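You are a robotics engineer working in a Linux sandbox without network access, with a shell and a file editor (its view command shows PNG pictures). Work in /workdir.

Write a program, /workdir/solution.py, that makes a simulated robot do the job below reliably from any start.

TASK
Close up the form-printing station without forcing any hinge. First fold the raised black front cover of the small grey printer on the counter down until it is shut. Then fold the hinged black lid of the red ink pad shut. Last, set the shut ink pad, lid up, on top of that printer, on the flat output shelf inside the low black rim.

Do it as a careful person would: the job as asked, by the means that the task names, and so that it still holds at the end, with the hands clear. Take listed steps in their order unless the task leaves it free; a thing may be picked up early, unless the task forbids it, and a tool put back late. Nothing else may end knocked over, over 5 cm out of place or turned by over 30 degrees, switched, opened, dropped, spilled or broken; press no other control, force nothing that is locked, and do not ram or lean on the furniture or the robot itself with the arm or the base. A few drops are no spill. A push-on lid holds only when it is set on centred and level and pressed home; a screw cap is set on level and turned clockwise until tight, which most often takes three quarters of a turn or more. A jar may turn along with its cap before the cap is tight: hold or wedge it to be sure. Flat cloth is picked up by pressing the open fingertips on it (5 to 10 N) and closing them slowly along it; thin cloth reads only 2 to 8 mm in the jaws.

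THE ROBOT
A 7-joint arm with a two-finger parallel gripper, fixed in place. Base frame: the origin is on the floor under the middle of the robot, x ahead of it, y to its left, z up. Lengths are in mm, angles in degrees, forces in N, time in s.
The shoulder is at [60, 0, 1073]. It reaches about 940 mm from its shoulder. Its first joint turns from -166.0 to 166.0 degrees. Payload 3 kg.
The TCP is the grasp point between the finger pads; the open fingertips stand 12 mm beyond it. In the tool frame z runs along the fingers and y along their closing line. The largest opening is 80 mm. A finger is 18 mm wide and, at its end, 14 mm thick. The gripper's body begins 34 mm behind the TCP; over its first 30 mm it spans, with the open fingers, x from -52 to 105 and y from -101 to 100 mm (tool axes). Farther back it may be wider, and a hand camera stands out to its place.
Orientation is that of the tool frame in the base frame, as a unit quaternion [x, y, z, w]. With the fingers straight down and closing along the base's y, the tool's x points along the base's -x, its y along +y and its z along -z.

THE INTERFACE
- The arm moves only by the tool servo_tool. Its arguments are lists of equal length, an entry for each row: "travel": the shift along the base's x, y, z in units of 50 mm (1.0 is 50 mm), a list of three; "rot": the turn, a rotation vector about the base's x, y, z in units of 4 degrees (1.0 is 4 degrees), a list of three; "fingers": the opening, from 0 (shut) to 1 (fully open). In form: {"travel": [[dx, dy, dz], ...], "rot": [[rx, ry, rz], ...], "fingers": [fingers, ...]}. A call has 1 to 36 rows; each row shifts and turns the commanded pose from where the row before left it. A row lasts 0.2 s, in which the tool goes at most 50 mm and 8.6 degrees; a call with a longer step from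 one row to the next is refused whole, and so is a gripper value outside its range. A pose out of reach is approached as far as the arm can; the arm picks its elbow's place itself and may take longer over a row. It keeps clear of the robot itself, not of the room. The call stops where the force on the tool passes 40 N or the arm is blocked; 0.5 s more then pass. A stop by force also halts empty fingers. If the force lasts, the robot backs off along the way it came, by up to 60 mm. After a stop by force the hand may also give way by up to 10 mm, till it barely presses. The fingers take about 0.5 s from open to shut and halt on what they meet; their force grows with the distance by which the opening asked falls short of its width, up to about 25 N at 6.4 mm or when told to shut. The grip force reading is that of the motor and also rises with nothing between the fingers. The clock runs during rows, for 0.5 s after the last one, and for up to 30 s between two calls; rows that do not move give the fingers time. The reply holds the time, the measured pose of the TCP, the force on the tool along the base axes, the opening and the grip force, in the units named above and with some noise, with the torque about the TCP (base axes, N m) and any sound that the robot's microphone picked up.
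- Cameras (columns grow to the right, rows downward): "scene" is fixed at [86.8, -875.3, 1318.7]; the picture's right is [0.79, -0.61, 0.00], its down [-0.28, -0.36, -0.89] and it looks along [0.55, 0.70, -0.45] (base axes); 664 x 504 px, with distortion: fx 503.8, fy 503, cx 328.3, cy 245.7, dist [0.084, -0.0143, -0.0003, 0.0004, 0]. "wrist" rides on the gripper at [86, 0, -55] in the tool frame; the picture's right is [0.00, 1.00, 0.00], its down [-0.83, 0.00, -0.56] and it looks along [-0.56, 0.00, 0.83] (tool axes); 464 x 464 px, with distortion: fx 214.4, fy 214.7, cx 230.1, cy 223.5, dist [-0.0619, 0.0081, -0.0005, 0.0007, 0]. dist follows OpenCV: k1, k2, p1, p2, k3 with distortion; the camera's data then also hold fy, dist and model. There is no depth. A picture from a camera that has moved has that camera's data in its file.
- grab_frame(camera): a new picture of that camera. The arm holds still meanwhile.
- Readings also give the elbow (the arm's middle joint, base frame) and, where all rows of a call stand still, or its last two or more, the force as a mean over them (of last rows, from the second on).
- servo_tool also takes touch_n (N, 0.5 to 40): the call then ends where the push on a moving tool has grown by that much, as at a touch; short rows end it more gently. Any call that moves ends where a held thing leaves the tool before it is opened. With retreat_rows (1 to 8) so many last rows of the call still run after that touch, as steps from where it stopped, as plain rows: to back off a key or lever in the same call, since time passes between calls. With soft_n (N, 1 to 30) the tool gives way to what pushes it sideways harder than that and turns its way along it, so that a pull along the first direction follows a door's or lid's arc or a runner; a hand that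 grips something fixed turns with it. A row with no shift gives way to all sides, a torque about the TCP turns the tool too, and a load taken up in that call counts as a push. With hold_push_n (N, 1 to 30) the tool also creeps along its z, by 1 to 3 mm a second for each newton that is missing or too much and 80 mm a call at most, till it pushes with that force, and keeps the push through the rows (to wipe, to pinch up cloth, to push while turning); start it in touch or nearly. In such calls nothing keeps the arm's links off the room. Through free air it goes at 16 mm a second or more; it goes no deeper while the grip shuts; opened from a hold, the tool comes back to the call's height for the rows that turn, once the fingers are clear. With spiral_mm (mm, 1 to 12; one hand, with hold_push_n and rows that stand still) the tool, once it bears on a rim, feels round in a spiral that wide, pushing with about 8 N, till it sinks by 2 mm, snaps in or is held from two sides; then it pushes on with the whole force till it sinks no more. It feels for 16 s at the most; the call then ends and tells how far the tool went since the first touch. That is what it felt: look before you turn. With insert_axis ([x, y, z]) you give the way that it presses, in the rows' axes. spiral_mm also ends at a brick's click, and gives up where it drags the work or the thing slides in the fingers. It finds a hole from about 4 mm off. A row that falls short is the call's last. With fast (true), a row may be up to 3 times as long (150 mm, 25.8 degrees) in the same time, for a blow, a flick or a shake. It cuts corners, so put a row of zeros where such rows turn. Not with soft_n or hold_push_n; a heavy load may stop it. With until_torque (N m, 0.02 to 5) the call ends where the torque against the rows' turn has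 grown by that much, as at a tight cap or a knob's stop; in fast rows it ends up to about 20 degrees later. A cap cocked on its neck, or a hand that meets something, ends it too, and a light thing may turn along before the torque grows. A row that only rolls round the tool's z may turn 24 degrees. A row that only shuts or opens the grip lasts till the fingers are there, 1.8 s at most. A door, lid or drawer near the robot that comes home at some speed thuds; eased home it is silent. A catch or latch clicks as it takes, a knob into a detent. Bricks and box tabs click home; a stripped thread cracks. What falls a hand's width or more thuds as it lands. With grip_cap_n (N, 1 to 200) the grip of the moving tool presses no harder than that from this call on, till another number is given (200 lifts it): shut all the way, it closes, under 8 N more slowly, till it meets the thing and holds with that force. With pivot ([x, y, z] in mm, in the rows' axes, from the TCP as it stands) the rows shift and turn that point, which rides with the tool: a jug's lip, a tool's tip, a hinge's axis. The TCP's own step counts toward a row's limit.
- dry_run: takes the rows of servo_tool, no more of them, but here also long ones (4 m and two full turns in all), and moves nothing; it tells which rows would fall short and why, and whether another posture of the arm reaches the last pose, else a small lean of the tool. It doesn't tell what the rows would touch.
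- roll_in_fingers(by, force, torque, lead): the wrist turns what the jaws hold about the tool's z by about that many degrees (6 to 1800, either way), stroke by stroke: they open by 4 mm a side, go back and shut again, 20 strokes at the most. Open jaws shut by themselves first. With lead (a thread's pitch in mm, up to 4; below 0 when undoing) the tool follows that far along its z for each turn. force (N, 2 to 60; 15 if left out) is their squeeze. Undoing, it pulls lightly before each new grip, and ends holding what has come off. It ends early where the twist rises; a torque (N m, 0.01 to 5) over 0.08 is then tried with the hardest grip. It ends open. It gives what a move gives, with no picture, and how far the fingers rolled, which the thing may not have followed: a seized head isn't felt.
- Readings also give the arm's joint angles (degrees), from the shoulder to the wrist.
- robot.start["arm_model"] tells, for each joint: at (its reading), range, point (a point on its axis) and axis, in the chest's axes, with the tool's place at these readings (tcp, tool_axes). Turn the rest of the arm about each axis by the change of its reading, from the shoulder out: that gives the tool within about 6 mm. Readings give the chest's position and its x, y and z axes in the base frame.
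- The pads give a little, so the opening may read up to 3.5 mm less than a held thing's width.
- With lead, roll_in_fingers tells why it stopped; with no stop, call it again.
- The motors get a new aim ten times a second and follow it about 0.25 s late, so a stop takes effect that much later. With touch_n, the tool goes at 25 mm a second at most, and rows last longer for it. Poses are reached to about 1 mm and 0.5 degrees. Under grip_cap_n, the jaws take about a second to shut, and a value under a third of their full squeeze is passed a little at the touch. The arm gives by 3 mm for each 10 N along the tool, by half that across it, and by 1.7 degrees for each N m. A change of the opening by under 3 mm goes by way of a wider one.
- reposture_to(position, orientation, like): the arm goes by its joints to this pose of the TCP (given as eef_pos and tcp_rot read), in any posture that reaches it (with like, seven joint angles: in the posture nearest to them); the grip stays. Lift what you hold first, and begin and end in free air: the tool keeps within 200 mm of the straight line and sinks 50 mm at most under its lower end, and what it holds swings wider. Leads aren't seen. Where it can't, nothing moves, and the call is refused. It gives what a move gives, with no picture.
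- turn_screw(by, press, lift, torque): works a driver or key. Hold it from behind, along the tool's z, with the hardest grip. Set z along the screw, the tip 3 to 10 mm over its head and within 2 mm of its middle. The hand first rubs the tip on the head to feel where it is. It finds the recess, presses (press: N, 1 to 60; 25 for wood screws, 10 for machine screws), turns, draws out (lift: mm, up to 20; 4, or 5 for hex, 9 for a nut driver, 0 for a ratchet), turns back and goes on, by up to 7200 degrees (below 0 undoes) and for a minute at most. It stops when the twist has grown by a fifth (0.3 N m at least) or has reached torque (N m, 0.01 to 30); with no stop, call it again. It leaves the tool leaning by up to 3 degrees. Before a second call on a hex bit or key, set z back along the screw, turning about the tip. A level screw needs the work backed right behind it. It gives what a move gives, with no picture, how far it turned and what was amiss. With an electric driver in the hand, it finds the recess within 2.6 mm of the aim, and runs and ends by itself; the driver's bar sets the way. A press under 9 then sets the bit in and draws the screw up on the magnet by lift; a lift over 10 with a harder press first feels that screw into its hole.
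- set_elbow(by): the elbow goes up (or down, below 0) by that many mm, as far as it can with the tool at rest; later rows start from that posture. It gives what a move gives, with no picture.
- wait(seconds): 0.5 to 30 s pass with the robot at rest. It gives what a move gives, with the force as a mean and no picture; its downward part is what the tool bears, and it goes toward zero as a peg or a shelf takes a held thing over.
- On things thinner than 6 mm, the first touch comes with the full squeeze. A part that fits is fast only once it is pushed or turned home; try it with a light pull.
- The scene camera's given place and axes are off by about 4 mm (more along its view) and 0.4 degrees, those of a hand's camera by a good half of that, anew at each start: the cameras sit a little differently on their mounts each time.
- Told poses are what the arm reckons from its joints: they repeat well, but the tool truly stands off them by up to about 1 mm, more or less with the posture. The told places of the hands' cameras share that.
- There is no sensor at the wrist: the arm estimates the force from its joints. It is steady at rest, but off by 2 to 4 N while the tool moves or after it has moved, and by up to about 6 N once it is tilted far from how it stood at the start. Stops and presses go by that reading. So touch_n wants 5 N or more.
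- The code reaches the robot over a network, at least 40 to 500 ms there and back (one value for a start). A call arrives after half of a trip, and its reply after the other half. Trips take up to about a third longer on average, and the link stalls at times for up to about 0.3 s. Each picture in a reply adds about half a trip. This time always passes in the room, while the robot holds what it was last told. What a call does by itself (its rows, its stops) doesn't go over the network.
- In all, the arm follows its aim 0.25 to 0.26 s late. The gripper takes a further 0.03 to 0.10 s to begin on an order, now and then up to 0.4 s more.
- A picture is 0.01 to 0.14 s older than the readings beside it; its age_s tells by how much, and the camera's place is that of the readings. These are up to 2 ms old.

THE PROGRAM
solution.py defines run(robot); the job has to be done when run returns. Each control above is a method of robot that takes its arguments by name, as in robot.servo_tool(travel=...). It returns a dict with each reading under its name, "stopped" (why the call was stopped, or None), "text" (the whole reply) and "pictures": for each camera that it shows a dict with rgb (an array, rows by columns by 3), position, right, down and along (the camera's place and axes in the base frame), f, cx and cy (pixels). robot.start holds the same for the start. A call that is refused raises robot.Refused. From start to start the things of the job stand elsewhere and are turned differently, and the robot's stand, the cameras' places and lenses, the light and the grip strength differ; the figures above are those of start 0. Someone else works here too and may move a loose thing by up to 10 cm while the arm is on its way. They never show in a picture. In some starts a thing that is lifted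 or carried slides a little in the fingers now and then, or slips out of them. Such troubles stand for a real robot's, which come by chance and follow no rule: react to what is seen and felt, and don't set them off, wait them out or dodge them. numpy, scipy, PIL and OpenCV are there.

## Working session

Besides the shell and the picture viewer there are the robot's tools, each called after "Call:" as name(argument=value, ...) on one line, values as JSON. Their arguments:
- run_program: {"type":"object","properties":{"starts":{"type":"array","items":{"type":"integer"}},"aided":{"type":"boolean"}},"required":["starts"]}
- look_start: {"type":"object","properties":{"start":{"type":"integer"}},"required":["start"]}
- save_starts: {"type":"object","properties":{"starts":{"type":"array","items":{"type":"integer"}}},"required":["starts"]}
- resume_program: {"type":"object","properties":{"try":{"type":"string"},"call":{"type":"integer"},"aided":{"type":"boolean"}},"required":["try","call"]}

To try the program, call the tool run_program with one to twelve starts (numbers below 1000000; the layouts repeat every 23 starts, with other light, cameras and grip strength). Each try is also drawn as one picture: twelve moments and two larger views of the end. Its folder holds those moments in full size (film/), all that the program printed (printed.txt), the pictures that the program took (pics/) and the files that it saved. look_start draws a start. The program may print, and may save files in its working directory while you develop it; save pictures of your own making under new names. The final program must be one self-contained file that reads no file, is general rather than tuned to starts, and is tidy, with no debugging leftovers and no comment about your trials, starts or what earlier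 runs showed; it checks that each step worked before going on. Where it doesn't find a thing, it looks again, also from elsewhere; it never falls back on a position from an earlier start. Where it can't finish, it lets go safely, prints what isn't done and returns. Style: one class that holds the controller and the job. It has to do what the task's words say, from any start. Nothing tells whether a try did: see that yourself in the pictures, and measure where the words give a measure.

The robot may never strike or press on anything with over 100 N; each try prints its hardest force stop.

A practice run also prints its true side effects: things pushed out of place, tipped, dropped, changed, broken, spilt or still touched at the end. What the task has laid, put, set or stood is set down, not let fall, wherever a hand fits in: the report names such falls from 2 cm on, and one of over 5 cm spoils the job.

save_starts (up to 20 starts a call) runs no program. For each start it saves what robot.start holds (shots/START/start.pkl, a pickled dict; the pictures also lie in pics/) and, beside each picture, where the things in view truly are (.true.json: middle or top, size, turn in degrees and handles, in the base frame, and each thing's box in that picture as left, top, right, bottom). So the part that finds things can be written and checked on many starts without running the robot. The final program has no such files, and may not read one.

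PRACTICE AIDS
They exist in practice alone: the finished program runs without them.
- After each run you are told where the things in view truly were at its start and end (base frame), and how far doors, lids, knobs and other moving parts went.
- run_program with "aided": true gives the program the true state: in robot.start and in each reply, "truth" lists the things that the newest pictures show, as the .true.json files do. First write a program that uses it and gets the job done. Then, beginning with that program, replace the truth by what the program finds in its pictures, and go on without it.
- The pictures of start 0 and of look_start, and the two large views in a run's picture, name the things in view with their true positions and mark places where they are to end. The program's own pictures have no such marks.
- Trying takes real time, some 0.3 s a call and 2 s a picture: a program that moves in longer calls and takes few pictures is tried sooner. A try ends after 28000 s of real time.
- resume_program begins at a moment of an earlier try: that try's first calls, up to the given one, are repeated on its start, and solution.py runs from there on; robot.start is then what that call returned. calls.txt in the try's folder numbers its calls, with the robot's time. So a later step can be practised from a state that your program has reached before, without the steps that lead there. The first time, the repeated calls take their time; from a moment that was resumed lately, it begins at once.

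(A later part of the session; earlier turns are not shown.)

```bash
cd /workdir && cp sol.py solution.py && wc -l solution.py && sed -n 1,330p solution.py
```

```text
975 solution.py
"""Close up the form-printing station: shut the printer's cover, shut the ink pad, shelve the pad.

Lengths are in mm and angles in degrees. Once the printer has been found, all geometry is in the
station frame: its origin is on the floor under the middle of the cover's hinge, x points out of
the printer's front, y away from the counter's edge and z up. A pose is (position, rotation matrix),
a box is (middle, rotation matrix, half sizes) and a path is a list of poses, one for each row.
"""
import functools
import itertools

import cv2
import numpy as np
from scipy.ndimage import map_coordinates
from scipy.spatial.transform import Rotation

X, Y, UP = np.eye(3)
COUNTER_Z, COUNTER_EDGE, SHELF_Z = 760.0, -168.0, 931.0
SHELF_LOW, SHELF_HIGH = np.array([-190, -118]), np.array([-82, 118])
PAD_HALF = np.array([55.0, 36.0, 8.0])
OPEN = 80.0
# The pad is turned at the first height above a surface; from the second, a dangling tray touches nothing.
LIFT, HIGH_LIFT = 40 * UP, 90 * UP

# Boxes are listed by two opposite corners.
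# Where the middle of the ink pad's underside may be: on the free counter, or on the printer.
FREE_COUNTER = ((104, -170, COUNTER_Z), (340, 0, COUNTER_Z))
PRINTER_TOP = ((-190, -180, SHELF_Z), (0, 120, SHELF_Z))
# Where the camera goes to look at them, from their middles; it looks aslant at the printer, whose top glares.
COUNTER_EYES = ((0, -65, 240), (-50, -130, 210), (70, -120, 210), (0, -90, 330), (-70, -30, 220))
PRINTER_EYES = ((0, -130, 210), (70, -120, 210), (0, -65, 240), (0, -90, 330), (-50, -130, 210))
# Where it goes, from an open pad, to see the black lid against the counter and not against the dark floor.
LID_EYES = ((0, -190, 170), (-60, -150, 190), (60, -150, 190))
# Where the hand has the most room around the pad.
ROOMY_PLACE = np.array([230.0, -115.0, COUNTER_Z])
# How much farther than the pad the fingertips turn when they twist it on a surface.
TWIST_SLIP = 1.3
# The room that the open pad may take up.
PAD_ROOM = ((121, -200, COUNTER_Z), (340, 0, 842))
# The open pad's tray and felt in its own frame (the hinge is toward y), and its lid from the hinge.
TRAY, FELT = ((-55, -36, 0), (55, 36, 7.5)), ((-50.6, -31.5, 7.5), (50.6, 31.5, 10.2))
LID = ((0.5, -54.6, 0.2), (71.5, 54.6, 8))
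# Dark marks on the printer's top: the paper slot and the rim's faces that look toward the robot.
MARKS = [((-77.5, -155, 930.8), (-72.5, 155, 931)), ((-191, -125, 931), (-115, -124.8, 942)),
         ((-191, 121, 931), (-115, 121.2, 942)), ((-189.7, -121, 931), (-189.5, 121, 953))]
# What the fingertips may work on: the counter and the printer's body.
SURFACES = [((-260, -168, 700), (1500, 260, 760)), ((-196, -178, 760), (-8, 200, 931))]
# What nothing may touch: the printer's tray, cheek and rim, the paper stack and its top sheets,
# the dishes with their food, the copier and the wall.
OBSTACLES = [((0, -150, 783), (121, 175, 820)), ((0, -179, 760), (84, -151, 832)),
             ((-195, -125, 931), (-190, 125, 954)), ((-195, -125, 931), (-115, -121, 943)),
             ((133, 6, 760), (416, 240, 1055)), ((280, 0, 890), (416, 240, 1055)), ((120, -26, 980), (280, 240, 1030)),
             ((311, -115, 760), (440, 10, 788)), ((322, -150, 760), (440, 10, 792)),
             ((340, -220, 760), (440, 10, 800)), ((331, -115, 760), (440, 10, 813)),
             ((346, -185, 760), (1500, 260, 815)), ((-950, -480, 0), (-295, 260, 1035)),
             ((-1000, 245, 0), (1500, 300, 2000))]
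# The hand in the tool frame: body, upper body, connectors, side box, camera stalk and camera.
HAND = [((-23, -101, -62), (23, 101, -34)), ((-31, -102, -108), (31, 102, -62)),
        ((-36, -95, -150), (36, 95, -108)), ((-52, -21, -90), (-25, 21, -45)),
        ((31, -5, -97), (78, 5, -68)), ((76, -14, -81), (108, 14, -47))]
CAMERA = np.array([86.0, 0.0, -54.0])
# One finger in the tool frame, with y counted outward from its pad: tip, middle and root.
FINGER = [((-8.5, 0, -10), (8.5, 13.5, 12)), ((-9.5, 2, -22), (9.5, 21, -10)),
          ((-11, 8, -34), (11, 27, -22))]
# Two edges of a finger's dark pad that the wrist camera sees against the light finger.
FINGER_EDGES = [((9.7, 8.8, 8), (9.7, 8.9, -4.3)), ((7.7, 7.6, -6.4), (-5.3, 7.6, -6.4))]
WRIST_BACK, WRIST_ASIDE, WRIST_REACH = 207.0, 88.0, 700.0


class StationCloser:
    def __init__(self, robot):
        self.robot = robot
        self.reading = robot.start
        self.origin, self.axes = np.zeros(3), np.eye(3)
        self.mount = None
        self.gap = OPEN
        self.surfaces, self.obstacles = [], []
        self.cover_angle = None
        self.pad, self.doubted, self.lost_hold = None, [], False
        self.hand_points = self.skin([self.box(*corners) for corners in HAND], 15)

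    # ------------------------------------------------------------------ geometry

    @staticmethod
    def turn(axis, angle):
        return Rotation.from_rotvec(np.multiply.outer(angle, axis), degrees=True).as_matrix()

    @staticmethod
    def skew(angle):
        """The angle as the least turn between two oblongs."""
        return (angle + 90) % 180 - 90

    @staticmethod
    def box(low, high):
        low, high = np.array(low, float), np.array(high, float)
        return (low + high) / 2, np.eye(3), (high - low) / 2

    @staticmethod
    def placed(boxes, position, rotation):
        return [(position + rotation @ middle, rotation @ axes, half) for middle, axes, half in boxes]

    @staticmethod
    def skin(boxes, spacing):
        """Points spread over the boxes' faces."""
        points = []
        for middle, axes, half in boxes:
            grid = np.array(list(itertools.product(*[np.linspace(-1, 1, int(2 * h / spacing) + 2) for h in half])))
            points.append(middle + (grid[(abs(grid) == 1).any(1)] * half) @ axes.T)
        return np.concatenate(points)

    @staticmethod
    def distance(points, boxes):
        """Signed distance from each point to the nearest box."""
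        nearest = np.full(points.shape[:-1], 1000, np.float32)
        flat = points.reshape(-1, 3).T.astype(np.float32)
        for middle, axes, half in boxes:
            beyond = abs(np.float32(axes.T) @ flat - np.float32(middle @ axes)[:, None]) - np.float32(half)[:, None]
            signed = np.sqrt((np.maximum(beyond, 0) ** 2).sum(0)) + np.minimum(beyond.max(0), 0)
            nearest = np.minimum(nearest, signed.reshape(nearest.shape))
        return nearest

    def tool(self, spin, lean=(0, 0)):
        """Fingers down with the camera toward `spin`; the wrist leans by `lean` toward x and y."""
        return self.turn([-lean[1], lean[0], 0], 1) @ self.turn(UP, spin) @ np.diag([1.0, -1.0, -1.0])

    def finger_boxes(self, gap):
        boxes = [self.box(*corners) for corners in FINGER]
        return [((middle + Y * gap / 2) * [1, side, 1], axes, half)
                for middle, axes, half in boxes for side in (-1, 1)]

    def cover(self):
        """A flap: its hinge, its axes when shut (outward, along the hinge, off its face) and its panel."""
        return dict(hinge=921 * UP, axes=self.turn(Y, 62.4), panel=self.box((3, -149, -1), (104, 149, 3)))

    def lid(self, pad):
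        axes = self.turn(UP, pad["yaw"])
        return dict(hinge=pad["foot"] + axes @ [0, 37, 8], axes=axes @ self.turn(UP, -90),
                    panel=self.box(*LID))

    def flap_box(self, flap, angle):
        return self.placed([flap["panel"]], flap["hinge"], flap["axes"] @ self.turn(-Y, angle))[0]

    def cover_boxes(self):
        return [] if self.cover_angle is None else [self.flap_box(self.cover(), self.cover_angle)]

    def pad_boxes(self, pad):
        if not pad:
            return []
        axes = self.turn(UP, pad["yaw"])
        if pad["angle"] == 0:
            return [(pad["foot"] + UP * PAD_HALF[2], axes, PAD_HALF)]
        base = self.placed([self.box(*FELT), self.box(*TRAY)], pad["foot"], axes)
        return [*base, self.flap_box(self.lid(pad), pad["angle"])]

    def movables(self):
        """The cover and the ink pad, as they were last known to stand."""
        return self.cover_boxes() + self.pad_boxes(self.pad)

    # ------------------------------------------------------------------ planning

    def clearance(self, poses, gap, movables, touching=False, held=()):
        """Room around the hand at each pose; `touching` lets the fingers meet what they work on."""
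        positions = np.array([pose[0] for pose in poses])[:, None]
        rotations = np.array([pose[1].T for pose in poses])
        fingers = positions + self.skin([*self.finger_boxes(gap), *held], 24) @ rotations
        wrist = positions + np.outer([-150, -200, -245], UP) @ rotations
        everything = self.obstacles + self.surfaces + movables
        return np.min([self.distance(positions + self.hand_points @ rotations, everything).min(1),
                       self.distance(wrist, everything).min(1) - 46,
                       self.distance(fingers, self.obstacles if touching else everything).min(1)], 0)

    def arm(self, joints):
        """The tool's pose, and each joint's point and axis, at these joint angles."""
        model = self.robot.start["arm_model"]
        rotation = self.axes.T @ np.transpose(self.robot.start["chest axes"])
        shift = self.axes.T @ (np.array(self.robot.start["chest position"]) - self.origin)
        turns = Rotation.from_rotvec(np.array(model["axis"]) * (joints - model["at"])[:, None], degrees=True)
        points, axes = [], []
        for point, axis, turn in zip(model["point"], model["axis"], turns.as_matrix()):
            points.append(shift + rotation @ point)
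            axes.append(rotation @ axis)
            rotation = rotation @ turn
            shift = points[-1] - rotation @ point
        frame = rotation @ np.transpose(model["tool_axes"])
        return shift + rotation @ model["tcp"], frame, np.array(points), np.array(axes)

    def rehearse(self, joints, path, check_room=True):
        """The joint angles after following a path, or None where the arm can't or would brush something."""
        low, high = np.transpose(self.robot.start["arm_model"]["range"])
        low, high = np.minimum(low + 5, joints - 2), np.maximum(high - 5, joints + 2)
        links = []
        for position, rotation in path:
            for _ in range(2):
                tcp, frame, points, axes = self.arm(joints)
                jacobian = np.vstack([np.cross(axes, tcp - points).T / 300, axes.T])
                error = np.r_[(position - tcp) / 300, Rotation.from_matrix(rotation @ frame.T).as_rotvec()]
                step = jacobian.T @ np.linalg.solve(jacobian @ jacobian.T + 1e-4 * np.eye(6), error)
                joints = joints + np.degrees(step)
            stretched = np.linalg.norm(points[4] - points[0]) > WRIST_REACH + 10
            if stretched or abs(error).max() > 0.03 or (joints < low).any() or (joints > high).any():
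                return None
            links.append([*np.linspace(points[4], points[3], 5), points[4] + 25 * axes[5], points[4] - 25 * axes[5]])
        if check_room and self.distance(np.array(links), self.obstacles + self.surfaces).min() < 68:
            return None
        return joints

    def stretch(self, pose):
        """About how far the wrist must be from the shoulder to hold this pose."""
        shoulder = self.arm(self.joints())[2][0]
        span = pose[1].T @ (pose[0] - WRIST_BACK * pose[1][:, 2] - shoulder)
        return np.hypot(np.hypot(*span[:2]) - WRIST_ASIDE, span[2])

    def line(self, start, goal, step, long_way=False):
        """Rows of at most `step` from one pose to another; the tool may roll the long way round."""
        change = start[1].T @ goal[1]
        swing = np.cross(UP, change[:, 2])
        swing *= np.degrees(np.arccos(np.clip(change[2, 2], -1, 1))) / max(np.linalg.norm(swing), 1e-9)
        rest = self.turn(swing, -1) @ change
        roll = np.degrees(np.arctan2(rest[1, 0], rest[0, 0]))
        roll -= np.copysign(360, roll) * long_way
        rows = max(np.linalg.norm(goal[0] - start[0]) / step, np.linalg.norm([*swing, roll]) / min(7, step / 2))
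        shares = np.linspace(0, 1, int(rows) + 2)[1:]
        return list(zip(start[0] + np.outer(shares, goal[0] - start[0]),
                        start[1] @ self.turn(swing, shares) @ self.turn(UP, roll * shares)))

    def chain(self, poses, step):
        return [pose for start, goal in zip(poses, poses[1:]) for pose in self.line(start, goal, step)]

    @staticmethod
    def ways(start, goal):
        """Corner points from place to place: out toward the robot and up, across, and in again."""
        ways = set()
        for edge, height in itertools.product((np.inf, -70, -100, -115, -130, -148, -175, -220),
                                              (0, 900, 950, 1000, 1050, 1110)):
            out, back = ([(x, min(y, edge), z + share * max(height - z, 0)) for share in (0.15, 1)]
                         for x, y, z in (start, goal))
            halfway = tuple(np.mean([out[1], back[1]], 0))
            ways |= {(tuple(start), first, out[1], middle, back[1], last, tuple(goal))
                     for first, middle, last in itertools.product(out, (out[1], halfway), back)}
        return sorted(ways)

    def route(self, joints, start, goal, gap, held=()):
        """A short, roomy way that keeps a held thing over the counter: (path, last joint angles), or None."""
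        step, margins = 30, (10, 5) if held else (18, 11)
        for long_way in (False, True):
            if self.rehearse(joints, self.line(start, goal, step, long_way), False) is not None:
                break
        else:
            return None
        boxes = self.cover_boxes() + ([] if held else self.pad_boxes(self.pad))
        ends = self.clearance([start, goal], gap, boxes, held=held)

        @functools.cache
        def leg(*corners):
            """The rows between two corners, each (place, which end's turn), and the margins that they keep."""
            first, last = ((np.array(place), (start, goal)[end][1]) for place, end in corners)
            rolls = corners[0][1] != corners[1][1]
            rows = self.line(first, last, step if rolls else 0.7 * step, long_way and rolls)
            away = np.linalg.norm(np.array([row[0] for row in rows])[:, None] - [start[0], goal[0]], axis=2)
            room = self.clearance(rows, gap, boxes, held=held) + 2
            kept = [m for m in margins if (room >= np.minimum((ends + away * m / 150).min(1), m)).all()]
            return rows + rows[-1:], kept

        def cost(choice):
            margin, way = choice
            overhang = max(0, COUNTER_EDGE + 70 - min(place[1] for place in way[1:-1])) if held else 0
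            length = np.linalg.norm(np.diff(way, axis=0), axis=1).sum()
            return length + len(set(way)) + 12 * overhang + 6e4 / margin ** 2

        for margin, way in sorted(itertools.product(margins, self.ways(start[0], goal[0])), key=cost):
            corners = list(zip(way, (0, 0, 0, 0, 1, 1, 1)))
            pairs = [pair for pair in zip(corners, corners[1:]) if pair[0] != pair[1]]
            if all(margin in leg(*pair)[1] for pair in pairs):
                path = [row for pair in pairs for row in leg(*pair)[0]]
                after = self.rehearse(joints, path)
                if after is not None:
                    return path, after
        return None

    def first_workable(self, options, gap):
        """The first option whose poses the arm can get to and go through, with the way there."""
        for option in itertools.islice(options, 40):
            poses = option["poses"]
            way = self.route(self.joints(), self.pose(), poses[0], gap)
            if way and self.rehearse(way[1], self.chain([poses[0], *poses], 25)) is not None:
                return dict(option, way=way[0])
        return None

    @staticmethod
    def backed(pose, length):
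        return pose[0] - length * pose[1][:, 2], pose[1]

    def roll_cost(self, rotation):
        return 0.5 * (1 - rotation[:, 0] @ self.pose()[1][:, 0])

    # ------------------------------------------------------------------ moving

    def pose(self):
        return (self.axes.T @ (np.array(self.reading["eef_pos"]) - self.origin),
                self.axes.T @ Rotation.from_quat(self.reading["tcp_rot"]).as_matrix())

    def joints(self):
        return np.array(self.reading["joint angles"])

    def follow(self, path, rest=1, **options):
        """Move along a path and settle; tells why the robot stopped early, if it did."""
        poses = [self.pose(), *self.line(self.pose(), path[0], 40), *path[1:], *path[-1:] * rest]
        travel = np.diff([pose[0] for pose in poses], axis=0) @ self.axes.T / 50
        turns = Rotation.from_matrix([b[1] @ a[1].T for a, b in zip(poses, poses[1:])])
        rot = turns.as_rotvec(degrees=True) @ self.axes.T / 4
        for rows in np.array_split(np.arange(len(travel)), -(-len(travel) // 36)):
            self.reading = self.robot.servo_tool(travel=travel[rows].tolist(), rot=rot[rows].tolist(),
                                                 fingers=[self.gap / OPEN] * len(rows), **options)
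            if self.reading["stopped"]:
                return self.reading["stopped"]
        return None

    def move(self, goal, step, **options):
        return self.follow(self.line(self.pose(), goal, step), **options)

    def shift(self, offset, step, **options):
        position, rotation = self.pose()
        return self.move((position + offset, rotation), step, **options)

    def set_gap(self, gap):
        if gap != self.gap:
            self.gap = gap
            self.follow([self.pose()], rest=3)

    def raise_elbow(self):
        """Undo the elbow's sideways drift; for use in free air."""
```

```bash
cd /workdir && sed -n 330,680p solution.py
```

```text
        """Undo the elbow's sideways drift; for use in free air."""
        if abs(self.joints()[2]) > 35:
            self.reading = self.robot.set_elbow(by=100)

    # ------------------------------------------------------------------ pictures

    def view(self, picture, mounted=True):
        """A picture with its camera's pose, the hand in front of it, and its light and red channels."""
        rgb = cv2.GaussianBlur(picture["rgb"].astype(np.float32), (0, 0), 0.6)
        position, rotation = self.pose()
        if mounted:
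            place, axes = position + rotation @ self.mount[0], self.mount[1] @ rotation.T
        else:
            place = self.axes.T @ (picture["position"] - self.origin)
            axes = np.array([picture["right"], picture["down"], picture["along"]]) @ self.axes
        hand = [*self.finger_boxes(self.reading["finger_gap"]), self.box(*HAND[0])]
        hand = self.placed([(middle, turn, half + 2) for middle, turn, half in hand], position, rotation)
        return dict(picture, place=place, axes=axes, hand=hand, light=np.log(rgb[..., 1] + 40),
                    red=2 * np.clip(rgb[..., 0] - 1.4 * rgb[..., 1:].max(-1), 0, None) / (rgb[..., 0] + 30))

    def snap(self):
        return self.view(self.robot.grab_frame(camera="wrist")["pictures"]["wrist"])

    def look(self, target, eye, spins=range(0, 360, 30)):
        """Bring the wrist camera to `eye` and take a picture of `target`; None if it can't get there."""
        ray = (target - eye) / np.linalg.norm(target - eye)
        lean = -ray[:2] / max(np.hypot(*ray[:2]), 1e-9) * np.degrees(np.arccos(-ray[2]))
        rotations = sorted((self.tool(spin, lean) @ self.turn(Y, 18) for spin in spins), key=self.roll_cost)
        poses = [(eye - rotation @ CAMERA, rotation) for rotation in rotations]
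        room = self.clearance(poses, self.gap, self.movables())
        plan = self.first_workable((dict(poses=[pose]) for pose, free in zip(poses, room) if free > 18), self.gap)
        if not plan or self.follow(plan["way"], rest=2):
            return None
        return self.snap()

    @staticmethod
    def project(view, points):
        seen = (points - view["place"]) @ view["axes"].T
        x, y = np.moveaxis(seen[..., :2] / np.maximum(seen[..., 2:], 1e-3), -1, 0).clip(-2, 2)
        k1, k2, p1, p2, k3 = view["dist"]
        r = x * x + y * y
        scale = 1 + r * (k1 + r * (k2 + r * k3))
        return np.stack([view["cx"] + view["f"] * (x * scale + 2 * p1 * x * y + p2 * (r + 2 * x * x)),
                         view["cy"] + view["fy"] * (y * scale + 2 * p2 * x * y + p1 * (r + 2 * y * y))], -1)

    @staticmethod
    def sample(image, pixels):
        return map_coordinates(image, [pixels[..., 1], pixels[..., 0]], order=1, mode="nearest")

    def visible(self, view, points, screens=()):
        """Which points are in the picture and hidden neither by the hand nor by the given boxes."""
        pixels = self.project(view, points)
        seen = ((pixels > 2) & (pixels < np.array(view["light"].shape[::-1]) - 3)).all(-1)
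        for middle, axes, half in [*view["hand"], *screens]:
            eye, ray = (view["place"] - middle) @ axes, (points - view["place"]) @ axes + 1e-9
            ends = np.stack([(-half - eye) / ray, (half - eye) / ray])
            enters, leaves = ends.min(0).max(-1), ends.max(0).min(-1)
            seen &= (enters > leaves) | (leaves < 0) | (enters > 1)
        return seen

    def scan(self, view, channel, area, step, yaws, rate):
        """Rate every place and heading in a level box, seen from above: (score, place, yaw), best first."""
        centre, _, half = area
        count = int((np.linalg.norm(half) + 70) / step)
        steps = np.arange(-count, count + 1) * step
        offsets = np.stack([*np.meshgrid(steps, steps), np.zeros((len(steps),) * 2)], -1)
        seen = self.visible(view, centre + offsets)
        allowed = (seen & (abs(offsets) <= half).all(-1)).astype(np.uint8)
        if not allowed.any():
            return []
        plane = self.sample(view[channel], self.project(view, centre + offsets))
        plane[~seen] = np.median(plane[seen])
        found = []
        for yaw in yaws:
            warp = cv2.getRotationMatrix2D((count, count), float(yaw), 1)
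            rating = rate(cv2.warpAffine(plane, warp, plane.shape, borderMode=cv2.BORDER_REPLICATE))
            _, score, _, (column, row) = cv2.minMaxLoc(rating, cv2.warpAffine(allowed, warp, plane.shape))
            found.append((score, centre + self.turn(UP, yaw) @ [column - count, row - count, 0] * step, float(yaw)))
        return sorted(found, key=lambda entry: -entry[0])

    def edges(self, view, boxes, screens=(), glossy=False):
        """The visible pieces of the boxes' joint outline: (points, outward directions in the picture, doubt).

        Doubt is what an edge counts that shows the wrong way round. Glossy boxes may be lighter than
        what lies behind them, and they also show the edges between their faces.
        """
        points, normals, doubts = [np.zeros((0, 4, 3))], [np.zeros((0, 4, 2))], []
        for index, (middle, axes, half) in enumerate(boxes):
            eye = (view["place"] - middle) @ axes
            others = [*boxes[:index], *boxes[index + 1:]]
            for k, a, b in itertools.product(range(3), (-1, 1), (-1, 1)):
                i, j = (k + 1) % 3, (k + 2) % 3
                faces = int(a * eye[i] > half[i]) + int(b * eye[j] > half[j])
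                if not 1 <= faces <= 1 + glossy or half[k] < 5:
                    continue
                count = 4 * int(np.clip(half[k] / 8, 1, 9))
                along = ((np.arange(count).reshape(-1, 4, 1) + 0.5) * 2 / count - 1) * half[k]
                edge = middle + a * half[i] * axes[:, i] + b * half[j] * axes[:, j] + along * axes[:, k]
                out = np.cross(axes[:, k], edge[0, 0] - view["place"])
                out *= np.sign(out @ (edge[0, 0] - middle)) / np.linalg.norm(out)
                beside = edge + 2 * out
                behind = 2 * beside - view["place"]
                edge = edge[(self.visible(view, beside, screens) & self.visible(view, behind, others)).all(1)]
                pixels = self.project(view, edge)
                normal = (self.project(view, edge + axes[:, k]) - pixels)[..., ::-1] * [1, -1]
                normal *= np.sign((normal * (self.project(view, edge + out) - pixels)).sum(-1, keepdims=True))
                points.append(edge)
                normals.append(normal / (np.linalg.norm(normal, axis=-1, keepdims=True) + 1e-9))
                doubts += [faces / 2 if glossy else -1] * len(edge)
        return np.concatenate(points), np.concatenate(normals), np.array(doubts)

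    def contrast(self, view, channel, points, normals, reach):
        """How much darker, or redder, the picture is just inside each piece of edge than just outside."""
        pixels = self.project(view, points)
        outside, inside = (self.sample(view[channel], pixels + side * reach * normals).mean(-1) for side in (1, -1))
        return outside - inside if channel == "light" else inside - outside

    def align(self, view, outlines, pivot, span, turn_span, least):
        """Shift and turn outlines, level, onto the picture's edges: (shift, turn, share that fits).

        The share is out of the pieces in sight, but out of no fewer than `least`.
        """
        doubts = np.hstack([outline[3] for outline in outlines])
        outer = doubts < 1
        if outer.sum() < 4:
            return np.zeros(3), 0.0, 0.0
        moves = np.array(list(itertools.product(np.linspace(-1, 1, 7), repeat=3))) * [span, span, turn_span]
        pixel = np.linalg.norm(pivot - view["place"]) / view["f"]
        best = np.zeros(3)
        for scale in (1, 0.5, 0.25, 0.1, 0.04):
            trials = best + moves * scale
            turns = self.turn(-UP, trials[:, 2])[:, None]
            pivots = pivot + (trials * [1, 1, 0])[:, None, None]
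            reach = max(1.3, 0.3 * span * scale / pixel)
            steps = np.hstack([self.contrast(view, channel, (points - pivot) @ turns + pivots, normals, reach)
                               for channel, points, normals, _ in outlines])
            index = np.tanh(np.maximum(steps, -doubts * steps)[:, outer] / 0.5).sum(1).argmax()
            best = trials[index]
        fitting = (steps[index] > 0.1) + np.maximum(doubts, 0) * (steps[index] < -0.2)
        return best * [1, 1, 0], best[2], float(fitting[outer].sum() / max(outer.sum(), least))

    # ------------------------------------------------------------------ finding things

    def calibrate_camera(self):
        """Find where the wrist camera really sits, by the edges of the open fingers' dark pads."""
        view = self.view(self.robot.start["pictures"]["wrist"], mounted=False)
        position, rotation = self.pose()
        edges = np.array([np.linspace(*ends, 12) for ends in FINGER_EDGES]) + Y * self.reading["finger_gap"] / 2
        points = position + np.concatenate([edges * [1, -1, 1], edges]).reshape(-1, 1, 3) @ rotation.T
        outward = np.repeat([[[-1, 0]], [[1, 0]]], len(points) // 2, 0)
        moves = np.array(list(itertools.product(np.linspace(-1, 1, 9), repeat=3)))
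        best = np.zeros(3)
        for span in (10, 5, 2.5, 1.2, 0.6):
            trials = best + span * moves
            steps = self.contrast(view, "light", points - trials[:, None, None], outward, max(1, span / 2))
            best = trials[np.tanh(steps / 0.5).sum(1).argmax()]
        self.mount = (view["place"] + best - position) @ rotation, view["axes"] @ rotation

    def fit_printer(self, view, origin, yaw, span):
        """Refine a guess at the station frame: (share of the marks that fits, origin, yaw)."""
        middle = np.array([-100, 0, SHELF_Z])
        for span in (span, 5):
            marks = self.placed([self.box(*corners) for corners in MARKS], origin, self.turn(UP, yaw))
            pivot = origin + self.turn(UP, yaw) @ middle
            shift, turn, share = self.align(view, [("light", *self.edges(view, marks))], pivot, span, span / 4, 44)
            yaw += turn
            origin = pivot + shift - self.turn(UP, yaw) @ middle
        return share, origin, yaw

    def spot_printer(self, view, radius):
        """Search for the long dark slot in a plain light top, with the dark front beside it."""
        def rate(plane):
            groove = np.minimum(np.roll(plane, 2, 1), np.roll(plane, -2, 1)) - plane
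            slot = cv2.blur(cv2.dilate(groove, np.ones((1, 3))).clip(0, 0.2), (1, 77)) / 0.2
            shade = cv2.blur(plane, (11, 61))
            front = (np.roll(shade, -9, 1) - np.roll(shade, -30, 1)).clip(0, 0.5) / 0.5
            rough = cv2.blur(abs(plane - np.roll(plane, 1, 1)).clip(0, 0.2), (5, 51)) / 0.2
            return slot * front - np.roll(rough, 6, 1) - np.roll(rough, -6, 1)

        base = -self.axes.T @ self.origin
        area = self.box((-radius, -radius, SHELF_Z), (radius, radius, SHELF_Z))
        slots = [(slot, yaw) for _, slot, yaw in self.scan(view, "light", area, 4, range(0, 360, 3), rate)
                 if (slot - base) @ self.turn(UP, yaw)[:, 1] > 300 and np.hypot(*(slot - base)[:2]) < 1050]
        fits = [self.fit_printer(view, slot - self.turn(UP, yaw) @ [-75, along, SHELF_Z], yaw, 20)
                for slot, yaw in slots[:3] for along in (-60, -30, 0, 30, 60)]
        return max(fits, key=lambda fit: fit[0], default=(0, None, None))

    def set_frame(self, origin, yaw):
        """Take a pose given in the present frame as the station frame."""
        self.origin, self.axes = self.origin + self.axes @ origin, self.axes @ self.turn(UP, yaw)
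        cover = self.cover()
        front = self.placed([self.box((-8, -179, -60), (100, 200, -1))], cover["hinge"], cover["axes"])
        self.surfaces = [self.box(*corners) for corners in SURFACES] + front
        self.obstacles = [self.box(*corners) for corners in OBSTACLES]

    def overviews(self):
        """The start's pictures, then pictures from high up, outward from where the scene camera looks."""
        scene = self.robot.start["pictures"]["scene"]
        yield from [self.view(self.robot.start["pictures"]["wrist"]), self.view(scene, mounted=False)]
        aim = scene["position"] + scene["along"] * (850 - scene["position"][2]) / scene["along"][2]
        for aside in (0, 40, -40, 80, -80):
            heading = np.degrees(np.arctan2(aim[1], aim[0])) + aside
            out = self.turn(UP, heading) @ X
            view = self.look(750 * out + 850 * UP, 450 * out + 1280 * UP, [heading + 180])
            if view:
                yield view

    def find_station(self):
        self.calibrate_camera()
        for overview in self.overviews():
            share, origin, yaw = self.spot_printer(overview, 1000)
            if share < 0.6:
                continue
            self.set_frame(origin, yaw)
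            self.set_gap(0)
            for eye in ([-20, -200, 1180], [-70, -260, 1170]):
                view = self.look(np.array([-20, -70, SHELF_Z]), np.array(eye, float), [-90])
                if not view:
                    continue
                share, origin, yaw = self.spot_printer(view, 220)
                if share > 0.75 and np.linalg.norm(origin) < 120:
                    self.set_frame(origin, yaw)
                    return
            self.origin, self.axes = np.zeros(3), np.eye(3)
            self.surfaces, self.obstacles = [], []
        raise RuntimeError("the printer wasn't found")

    def lid_angle(self, views, pad, angles):
        """The angle at which the lid's edges stand out most in these views: (their strength, that angle)."""
        def strength(view, angle):
            *base, lid = self.pad_boxes(dict(pad, angle=angle))
            points, normals, doubts = self.edges(view, [lid], base, True)
            steps = self.contrast(view, "light", points, normals, 1.5)
            return (np.tanh(np.maximum(steps, -doubts * steps) / 0.25) - 0.3).sum()

        return max((sum(strength(view, angle) for view in views), float(angle)) for angle in angles)

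    def fit_pad(self, view, pad, span, by_lid=False):
        """Refine a guess at the ink pad's place; `share` tells how much of its outline the picture shows."""
        for span in (span, 3):
            *base, lid = self.pad_boxes(pad)
            outlines = [("red", *self.edges(view, base[:1], [lid, *self.cover_boxes()]))]
            if by_lid or not base:
                outlines.append(("light", *self.edges(view, [*base[1:], lid], self.cover_boxes(), True)))
            shift, turn, share = self.align(view, outlines, pad["foot"], span, 0.8 * span, 15)
            pad = dict(pad, foot=pad["foot"] + shift, yaw=pad["yaw"] + turn, share=share)
        return pad

    def spot_pad(self, view, area, other_views=()):
        """Search a level area for the open pad's red felt, or else for the shut pad's oblong top."""
        def red(plane):
            return cv2.blur(plane, (51, 31))

        def oblong(plane):
            sides = []
            for axis, half, length in ((0, 18, (45, 1)), (1, 27, (1, 29))):
                step = cv2.blur(np.roll(plane, 2, axis) - np.roll(plane, -2, axis), length)
                sides += [np.roll(np.tanh(np.maximum(way * step, -0.4 * way * step) / 0.3), way * half, axis)
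                          for way in (1, -1)]
            rough = cv2.blur(abs(cv2.Laplacian(plane, -1)), (47, 29))
            return np.mean(sides, 0) + np.min(sides, 0) - 10 * rough

        middle, axes, half = self.box(*area)
        fits = []
        for score, felt, yaw in self.scan(view, "red", (middle + 10 * UP, axes, half), 2, range(0, 180, 4), red)[:1]:
            for side in (0, 180) if score > 0.08 else ():
                pad = dict(foot=felt - 10 * UP, yaw=yaw + side, angle=90)
                for span, angles in ((14, np.arange(8, 179, 3)), (6, np.arange(8, 179, 2)), (3, None)):
                    pad = self.fit_pad(view, pad, span)
                    angles = pad["angle"] + np.arange(-3, 3.1, 0.5) if angles is None else angles
                    strength, pad["angle"] = self.lid_angle([view, *other_views], pad, angles)
                fits.append((strength + 20 * pad["share"], self.fit_pad(view, pad, 3, by_lid=True)))
        if not fits:
            tops = self.scan(view, "light", (middle + 16 * UP, axes, half), 2, range(0, 180, 4), oblong)
            for _, top, yaw in tops[:3]:
                pad = self.fit_pad(view, dict(foot=top - 16 * UP, yaw=yaw, angle=0), 6)
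                fits.append((pad["share"], pad))
        return max(fits, key=lambda fit: fit[0])[1] if fits else None

    def find_pad(self, skip=0):
        """Look for the ink pad from above, and from other sides until its outline is plain.

        The first `skip` viewpoints are left for last. An open lid is always looked at from two places.
        A shut pad looks alike from both sides, so its hinge is taken to have stayed on the side where it was.
        """
        areas = (FREE_COUNTER, PRINTER_TOP) if self.pose()[0][0] > 0 else (PRINTER_TOP, FREE_COUNTER)
        viewpoints = np.roll(list(zip(COUNTER_EYES, PRINTER_EYES)), -skip, 0)
        for eyes, area in itertools.product(viewpoints, areas):
            around = self.box(*area)[0]
            view = self.look(around, around + eyes[int(area == PRINTER_TOP)])
            pad = view and self.spot_pad(view, area)
            if pad and pad["angle"] > 0:
                looks = (self.look(pad["foot"] + 35 * UP, pad["foot"] + eye) for eye in np.roll(LID_EYES, -skip, 0))
                pad = self.spot_pad(view, area, list(itertools.islice(filter(None, looks), 1)))
            if pad and pad["share"] > 0.7:
                if self.pad and pad["angle"] == 0:
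                    pad["yaw"] = self.pad["yaw"] + self.skew(pad["yaw"] - self.pad["yaw"])
                self.pad = pad
                self.raise_elbow()
                return pad
        raise RuntimeError("the ink pad isn't to be seen")

    def apart(self, pad, other):
        return np.linalg.norm(pad["foot"] - other["foot"]) + abs(self.skew(pad["yaw"] - other["yaw"]))

    def pad_stayed(self, tolerance):
        """Look once more from close by, in case the pad was moved while the arm came.

        The look is held to less where it has raised a false alarm about the same place before.
        """
        pad = self.fit_pad(self.snap(), self.pad, 8, by_lid=True)
        alarms = sum(self.apart(self.pad, doubted) < 4 and abs(self.pad["angle"] - doubted["angle"]) < 6
                     for doubted in self.doubted)
        if pad["share"] > 0.5 - 0.17 * alarms and self.apart(pad, self.pad) < tolerance + 4 * alarms:
            return self.pad if alarms else pad
        self.doubted.append(self.pad)
        return None

    # ------------------------------------------------------------------ folding a flap

    def fingertip_on(self, flap, angle, radius, offset, rotations):
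        """Poses at which the shut fingers rest on a flap's outer face, their tip coming this near the hinge."""
        axes = flap["axes"] @ self.turn(-Y, angle)
        length, _, face = flap["panel"][0] + flap["panel"][2]
        frames = np.transpose(rotations, (0, 2, 1)) @ axes
        points = self.skin(self.finger_boxes(0), 6)
        outward = radius - (points[points[:, 2] > 11] @ frames)[..., 0].min(1)
        points = points @ frames
        depth = np.where(points[..., 0] + outward[:, None] < length + 1, -points[..., 2], -np.inf).max(1)
        local = np.column_stack([outward, offset - 10 * frames[:, 2, 1], face + depth])
        return list(zip(flap["hinge"] + local @ axes.T, rotations))

    def fold_options(self, flap, angles, radii, offsets, others):
        """Ways to get behind a flap and push it through `angles`, the roomiest and plainest first."""
        leans = np.array([(0, 0)] + [size * self.turn(UP, toward)[:2, 0] for size in (12, 24, 35, 45)
                                     for toward in range(0, 360, 45)])
        spins = np.arange(0, 360, 15)
        rotations = np.array([self.tool(spin, lean) for spin in spins for lean in leans])
        behind = (flap["axes"] @ self.turn(-Y, angles[0]))[:, 2]
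        above = UP - 1.2 * min(0, behind @ UP + 0.3) * behind

        def room(poses, angle, shift=0):
            poses = [(position + shift, rotation) for position, rotation in poses]
            return self.clearance(poses, 0, [*others, self.flap_box(flap, angle)], touching=True)

        def entry_room(poses, margin):
            return np.min([room(poses, angles[0], margin * behind + rise * above) for rise in (0, 30)], 0)

        ranked = []
        for offset, dislike in offsets:
            first, last = (self.fingertip_on(flap, angles[end], radii[end], offset, rotations) for end in (0, -1))
```

```bash
cd /workdir && sed -n 680,1000p solution.py
```

```text
            first, last = (self.fingertip_on(flap, angles[end], radii[end], offset, rotations) for end in (0, -1))
            glancing = np.clip(0.75 + rotations[:, :, 2] @ flap["axes"][:, 2], 0, None)
            values = np.minimum([entry_room(first, 9), room(last, 0)], 16) - [0 * glancing, 20 * glancing]
            values = values.reshape(2, len(spins), -1) - 0.12 * np.hypot(*leans.T)
            for spin, worth, choice in zip(spins, values.max(2).T, values.argmax(2).T):
                worth = min(worth) + 0.3 * max(worth) - dislike - self.roll_cost(self.tool(spin))
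                ranked.append((worth, offset, spin, leans[choice]))
        for _, offset, spin, ends in sorted(ranked, key=lambda entry: -entry[0]):
            arc = [self.fingertip_on(flap, angle, radius, offset, self.tool(spin, lean)[None])[0]
                   for angle, radius, lean in zip(angles, radii, np.linspace(*ends, len(angles)))]
            spare, margin = max((min(entry_room(arc[:1], margin)[0], margin), margin) for margin in range(4, 15, 2))
            spare = min(spare, *(room([pose], angle)[0] for pose, angle in zip(arc, angles)))
            if spare > 3.5:
                entry = [(arc[0][0] + margin * behind + rise * above, arc[0][1]) for rise in (30, 0)]
                yield dict(poses=entry + arc, room=spare)

    def fold(self, flap, plan, slack, still_there=lambda: True):
        """Get behind the flap, push it along its arc and ease it home; true if it stops as a shut flap does."""
        hover, entry, *arc, shut = plan["poses"]
        if self.follow(plan["way"], rest=2) or not still_there():
            return False
        if self.move(entry, 5, touch_n=8) or not still_there():
            self.move(hover, 10)
            return False
        off_face = flap["axes"][:, 2]
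        home = False
        if not self.follow(self.chain([entry, *arc, (shut[0] + 5 * off_face, shut[1])], 5), touch_n=9):
            touched = self.move((shut[0] - 7 * off_face, shut[1]), 0.4, rest=0, touch_n=5)
            home = bool(touched) and (self.pose()[0] - shut[0]) @ off_face < slack
        self.shift(25 * off_face - 25 * self.pose()[1][:, 2], 12)
        return home

    def shut_cover(self):
        cover = self.cover()
        self.set_gap(0)
        angles = np.linspace(108, 0, 13)
        for _ in range(3):
            self.cover_angle = 100
            options = self.fold_options(cover, angles, np.linspace(68, 58, 13), [(-110, 0)], [self.box(*PAD_ROOM)])
            plan = self.first_workable(options, 0)
            if plan and self.fold(cover, plan, 4):
                self.cover_angle = 0
                return
        raise RuntimeError("the printer's cover wouldn't shut")

    def lid_options(self, pad):
        """Ways to fold the pad's lid; in the later ones, the fingertip reaches less far behind it."""
        angles = np.linspace(pad["angle"], 0, 13)
        for radii in ((46, 48, 62), (46, 52, 66)):
            yield from self.fold_options(self.lid(pad), angles, np.interp(angles, [0, 35, 75], radii),
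                                         [(0, 0), (-30, 4), (30, 4)], self.cover_boxes())

    def shut_lid(self):
        """Fold the lid until the pad is seen to be shut; with no room behind the lid, draw the pad out first."""
        pad = self.find_pad()
        for attempt in range(1, 9):
            if pad["angle"] == 0:
                break
            self.set_gap(0)
            plan = self.first_workable(self.lid_options(pad), 0)
            if not plan:
                self.slide_pad(pad)
            elif self.fold(self.lid(pad), plan, 2, lambda: self.pad_stayed(max(5, plan["room"] - 3))):
                self.pad = dict(pad, angle=0)
            pad = self.find_pad(skip=attempt if self.pad["angle"] else 0)
        if pad["angle"] > 0:
            raise RuntimeError("the ink pad's lid wouldn't shut")

    # ------------------------------------------------------------------ shelving the pad

    def grips(self):
        """Grips across the pad's middle, in its own frame, each with a place on the shelf that it can reach.

        Those are liked best that keep the hand upright and out of the paper stack's way.
        """
        grips = []
        for side, tilt in itertools.product((0, 180), range(-40, 41, 5)):
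            rotation = self.tool(side) @ self.turn(Y, tilt)
            position = UP * (1 + 12 * abs(rotation[2, 2]) + 8.5 * abs(rotation[2, 0]))
            for y, yaw in itertools.product((0, -25, -48), (90, -90)):
                release = (np.array([-127, y, SHELF_Z]) + position, self.turn(UP, yaw) @ rotation)
                if self.stretch(release) < WRIST_REACH and self.clearance([release], OPEN, [], touching=True)[0] > 1:
                    dislike = 0.1 * abs(tilt) + 0.04 * abs(y) + 0.06 * max((self.hand_points @ release[1][1]).max(), 55)
                    grips.append(dict(position=position, rotation=rotation, release=release, dislike=dislike))
        return grips

    def grasps(self, grips, pad):
        """The grips as poses on this pad, with their room and worth, best first."""
        axes = self.turn(UP, pad["yaw"])
        poses = [(pad["foot"] + axes @ grip["position"], axes @ grip["rotation"]) for grip in grips]
        rooms = self.clearance(poses, OPEN, self.cover_boxes(), touching=True)
        return sorted((dict(grip, poses=[self.backed(pose, 45), pose], room=room, worth=min(room, 12) - grip["dislike"])
                       for grip, pose, room in zip(grips, poses, rooms)), key=lambda grasp: -grasp["worth"])

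    def pad_in_hand(self, grip):
        body = (UP * PAD_HALF[2] - grip["position"], np.eye(3), PAD_HALF)
        return self.placed([body], np.zeros(3), grip["rotation"].T)

    def plan_carry(self, joints, start, goal, held):
        """Rows that lift the pad, turn it while low, raise it well inside the counter's edge and bring it over."""
        above = (goal[0] + HIGH_LIFT, goal[1])
        stops = [(start[0] + HIGH_LIFT, start[1]), above]
        if start[0][2] < SHELF_Z:
            for y in range(-95, -150, -5):
                shaft = [(np.array([ROOMY_PLACE[0], y, z]), goal[1]) for z in (start[0][2] + LIFT[2], above[0][2])]
                if self.clearance(self.line(*shaft, 20), OPEN, [], held=held).min() > 10:
                    break
            stops = [(start[0] + LIFT, start[1]), *shaft, above]
        path = self.line((start[0] + 15 * UP, start[1]), stops[0], 12) + stops[:1]
        joints = self.rehearse(joints, path)
        for first, last in zip(stops, stops[1:]):
            way = joints is not None and self.route(joints, first, last, OPEN, held)
            if not way:
                return None
            path, joints = path + way[0], way[1]
        return path if self.rehearse(joints, self.line(above, goal, 25)) is not None else None

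    def plan_grasp(self, grips, pad, least_room):
        """The best grasp from which the pad has a short way to the shelf, well inside the counter's edge."""
        best = None
        for grasp in [grasp for grasp in self.grasps(grips, pad) if grasp["room"] > least_room][:50]:
            if best and best["worth"] > grasp["worth"] - 0.5:
                break
            hover, pose = grasp["poses"]
            way = self.route(self.joints(), self.pose(), hover, OPEN)
            joints = way and self.rehearse(way[1], self.line(hover, pose, 25))
            carry = joints is not None and self.plan_carry(joints, pose, grasp["release"], self.pad_in_hand(grasp))
            if carry:
                overhang = sum(max(COUNTER_EDGE + 50 - row[0][1], 0) for row in carry)
                worth = grasp["worth"] - 0.008 * overhang - 0.08 * max(len(carry) - 50, 0)
                if not best or worth > best["worth"]:
                    best = dict(grasp, way=way[0], carry=carry, worth=worth)
        return best

    def slide_options(self, pad, goal, gap):
        """Ways to press the fingertips on the pad and to slide it to the goal, best first."""
        boxes = self.pad_boxes(pad)
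        top = boxes[0][0] + UP * boxes[0][2][2]
        tips = self.skin(self.finger_boxes(gap), 30)
        leans = [(0, 0)] if gap else [(0, 0), (12, 0), (12, 15), (24, 15), (35, 20)]
        spins = [pad["yaw"] - 90, pad["yaw"] + 90] if gap else range(0, 360, 15)
        options = []
        for (lean, nearer), spin in itertools.product(leans, spins):
            rotation = self.tool(spin, (0, -lean))
            points = tips @ rotation.T
            lowest = points[points[:, 2] < points[:, 2].min() + 1].mean(0)
            press = (top - nearer * Y - lowest, rotation)
            end = (press[0] + goal["foot"] - pad["foot"], self.turn(UP, goal["yaw"] - pad["yaw"]) @ rotation)
            stops = [(press[0] + 25 * UP, rotation), press, end]
            room = min(self.clearance(stops[:2], gap, boxes, touching=True).min(),
                       self.clearance(self.chain(stops, 25), gap, self.cover_boxes(), touching=True).min())
            if room > 3:
                worth = min(room, 16) - 0.15 * (lean + nearer) - self.roll_cost(rotation)
                options.append(dict(poses=stops, worth=worth))
        return sorted(options, key=lambda option: -option["worth"])

    def press(self, pose):
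        """Lower the fingertips until they bear lightly on the pad; true if they do so near this pose."""
        early = self.move((pose[0] + 4 * UP, pose[1]), 5, touch_n=8)
        return not early and bool(self.shift(-10 * UP, 0.8, rest=0, touch_n=5))

    def slide_pad(self, pad):
        """Try to slide the pad to where the hand has room around it; fingertips set apart also turn it."""
        foot, yaw = (ROOMY_PLACE, 0) if pad["foot"][2] < SHELF_Z else (np.array([-105, -40, SHELF_Z]), 90)
        skew = self.skew(pad["yaw"] - yaw)
        for gap, twist in ((70, TWIST_SLIP * (np.clip(skew, -12, 12) - skew)), (0, 0)):
            goal = dict(pad, foot=foot, yaw=pad["yaw"] + twist)
            plan = self.first_workable(self.slide_options(pad, goal, gap), gap)
            if plan:
                break
        else:
            return
        self.set_gap(gap)
        if self.follow(plan["way"], rest=2) or not self.pad_stayed(6 if gap else 10):
            return
        _, press, end = plan["poses"]
        if self.press(press):
            self.move((self.pose()[0] + end[0] - press[0], end[1]), 6, hold_push_n=7, insert_axis=[0, 0, -1])
            self.pad = goal
        self.shift(35 * UP, 12)

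    def holding(self):
        return abs(self.reading["finger_gap"] - 2 * PAD_HALF[1]) < 5

    def take(self, grasp):
        """Bring the open fingers down on both sides of the pad and shut them; true if they hold it."""
        self.set_gap(OPEN)
        pad = not self.follow(grasp["way"], rest=2) and self.pad_stayed(8)
        if not pad:
            return False
        axes = self.turn(UP, pad["yaw"])
        pose = (pad["foot"] + axes @ grasp["position"], axes @ grasp["rotation"])
        self.move(self.backed(pose, 26), 10)
        self.move(pose, 3, touch_n=7)
        if self.pose()[0][2] - pose[0][2] < 3:
            self.set_gap(0)
            if self.holding():
                return True
            self.set_gap(OPEN)
        self.move(self.backed(self.pose(), 45), 12)
        return False

    def carry(self, path):
        """Carry the pad along a path, and put it back if the arm is stopped; true if the pad arrives."""
        start = self.pose()
        if self.follow(path, rest=2) and self.holding():
            reached = np.argmin([np.linalg.norm(row[0] - self.pose()[0]) for row in path])
            self.follow(path[reached::-1])
            self.set_down(start)
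        turned = self.pose()[1] @ start[1].T
        self.pad["yaw"] += np.degrees(np.arctan2(turned[1, 0], turned[0, 0]))
        return self.holding()

    def fold_tray(self, pose):
        """Rest the edge of a tray that dangles from the held lid on the surface, and swing the lid down over it."""
        hinge = self.turn(UP, self.pad["yaw"]) @ Y
        start = pose[0] + 56 * X * (hinge @ X < 0)
        self.move((pose[0] + HIGH_LIFT, pose[1]), 10)
        self.move((start + HIGH_LIFT, pose[1]), 10)
        if self.move((start + LIFT, pose[1]), 1.5, rest=0, touch_n=5):
            touch = self.pose()[0]
            self.follow([(touch + 73 * (np.sin(angle) * hinge - (1 - np.cos(angle)) * UP), pose[1])
                         for angle in np.radians(range(5, 55, 5))])
        self.shift((pose[0][2] + 22 - self.pose()[0][2]) * UP, 4, touch_n=7)

    def set_down(self, pose):
        """Lower the pad till it is borne, let go and press its lid home; true if it didn't slip out on the way down.

        A touch high up means that the pad has slid so far in the fingers that its tray hangs open.
        A light grip on the last stretch lets a pad that has tipped in the fingers settle flat.
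        """
        position, rotation = pose
        for _ in range(3):
            self.move((position + 14 * UP, rotation), 5, touch_n=7)
            if not self.holding() or self.pose()[0][2] < position[2] + 40:
                break
            self.fold_tray(pose)
        if self.holding():
            self.move((position - 6 * UP, rotation), 1, rest=0, touch_n=5, grip_cap_n=8)
        gently = self.holding() or self.pose()[0][2] < position[2] + 10
        self.pad["foot"] = position * [1, 1, 0] + UP * (SHELF_Z if position[2] > SHELF_Z else COUNTER_Z)
        self.set_gap(OPEN)
        self.shift(50 * UP, 8, grip_cap_n=200)
        if gently:
            self.set_gap(0)
            self.press((self.pose()[0] * [1, 1, 0] + (position[2] + 15) * UP, rotation))
            self.shift(35 * UP, 12)
        return gently

    def on_shelf(self, pad):
        corners = self.skin(self.pad_boxes(pad), 200)[:, :2]
        return pad["angle"] == 0 and (corners > SHELF_LOW).all() and (corners < SHELF_HIGH).all()

    def shelve_pad(self):
        grips, least_room, set_gently = self.grips(), 8, False
        for _ in range(12):
            if self.pad["angle"] > 0:
                self.shut_lid()
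            if set_gently and self.on_shelf(self.pad):
                return
            grasp = self.plan_grasp(grips, self.pad, least_room)
            if not grasp:
                self.slide_pad(self.pad)
                least_room = max(least_room - 2, 1)
            elif self.take(grasp):
                set_gently = self.carry(grasp["carry"]) and self.set_down(grasp["release"])
                self.lost_hold |= not set_gently
            self.find_pad()
        raise RuntimeError("the ink pad wouldn't be brought inside the rim")

    # ------------------------------------------------------------------ the job

    def let_go(self):
        """Lower a pad that is still in the hand onto what is under it, and back off."""
        if self.gap == 0 and self.holding():
            self.shift(-300 * UP, 5, touch_n=7)
            self.set_gap(OPEN)
            self.move(self.backed(self.pose(), 45), 12)

    def work(self):
        steps = [("find the printer", self.find_station), ("shut the printer's cover", self.shut_cover),
                 ("shut the ink pad", self.shut_lid), ("set the ink pad on the shelf", self.shelve_pad)]
        for index, (_, step) in enumerate(steps):
            try:
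                step()
            except (RuntimeError, self.robot.Refused) as trouble:
                print(f"Stopped: {trouble}. Not done: {'; '.join(name for name, _ in steps[index:])}.")
                self.let_go()
                return
        print("Done: the cover and the ink pad are shut, and the pad lies on the output shelf.")
        if self.lost_hold:
            print("The pad left the fingers on the way and looks alike either way up: check that its lid is on top.")


def run(robot):
    StationCloser(robot).work()
```

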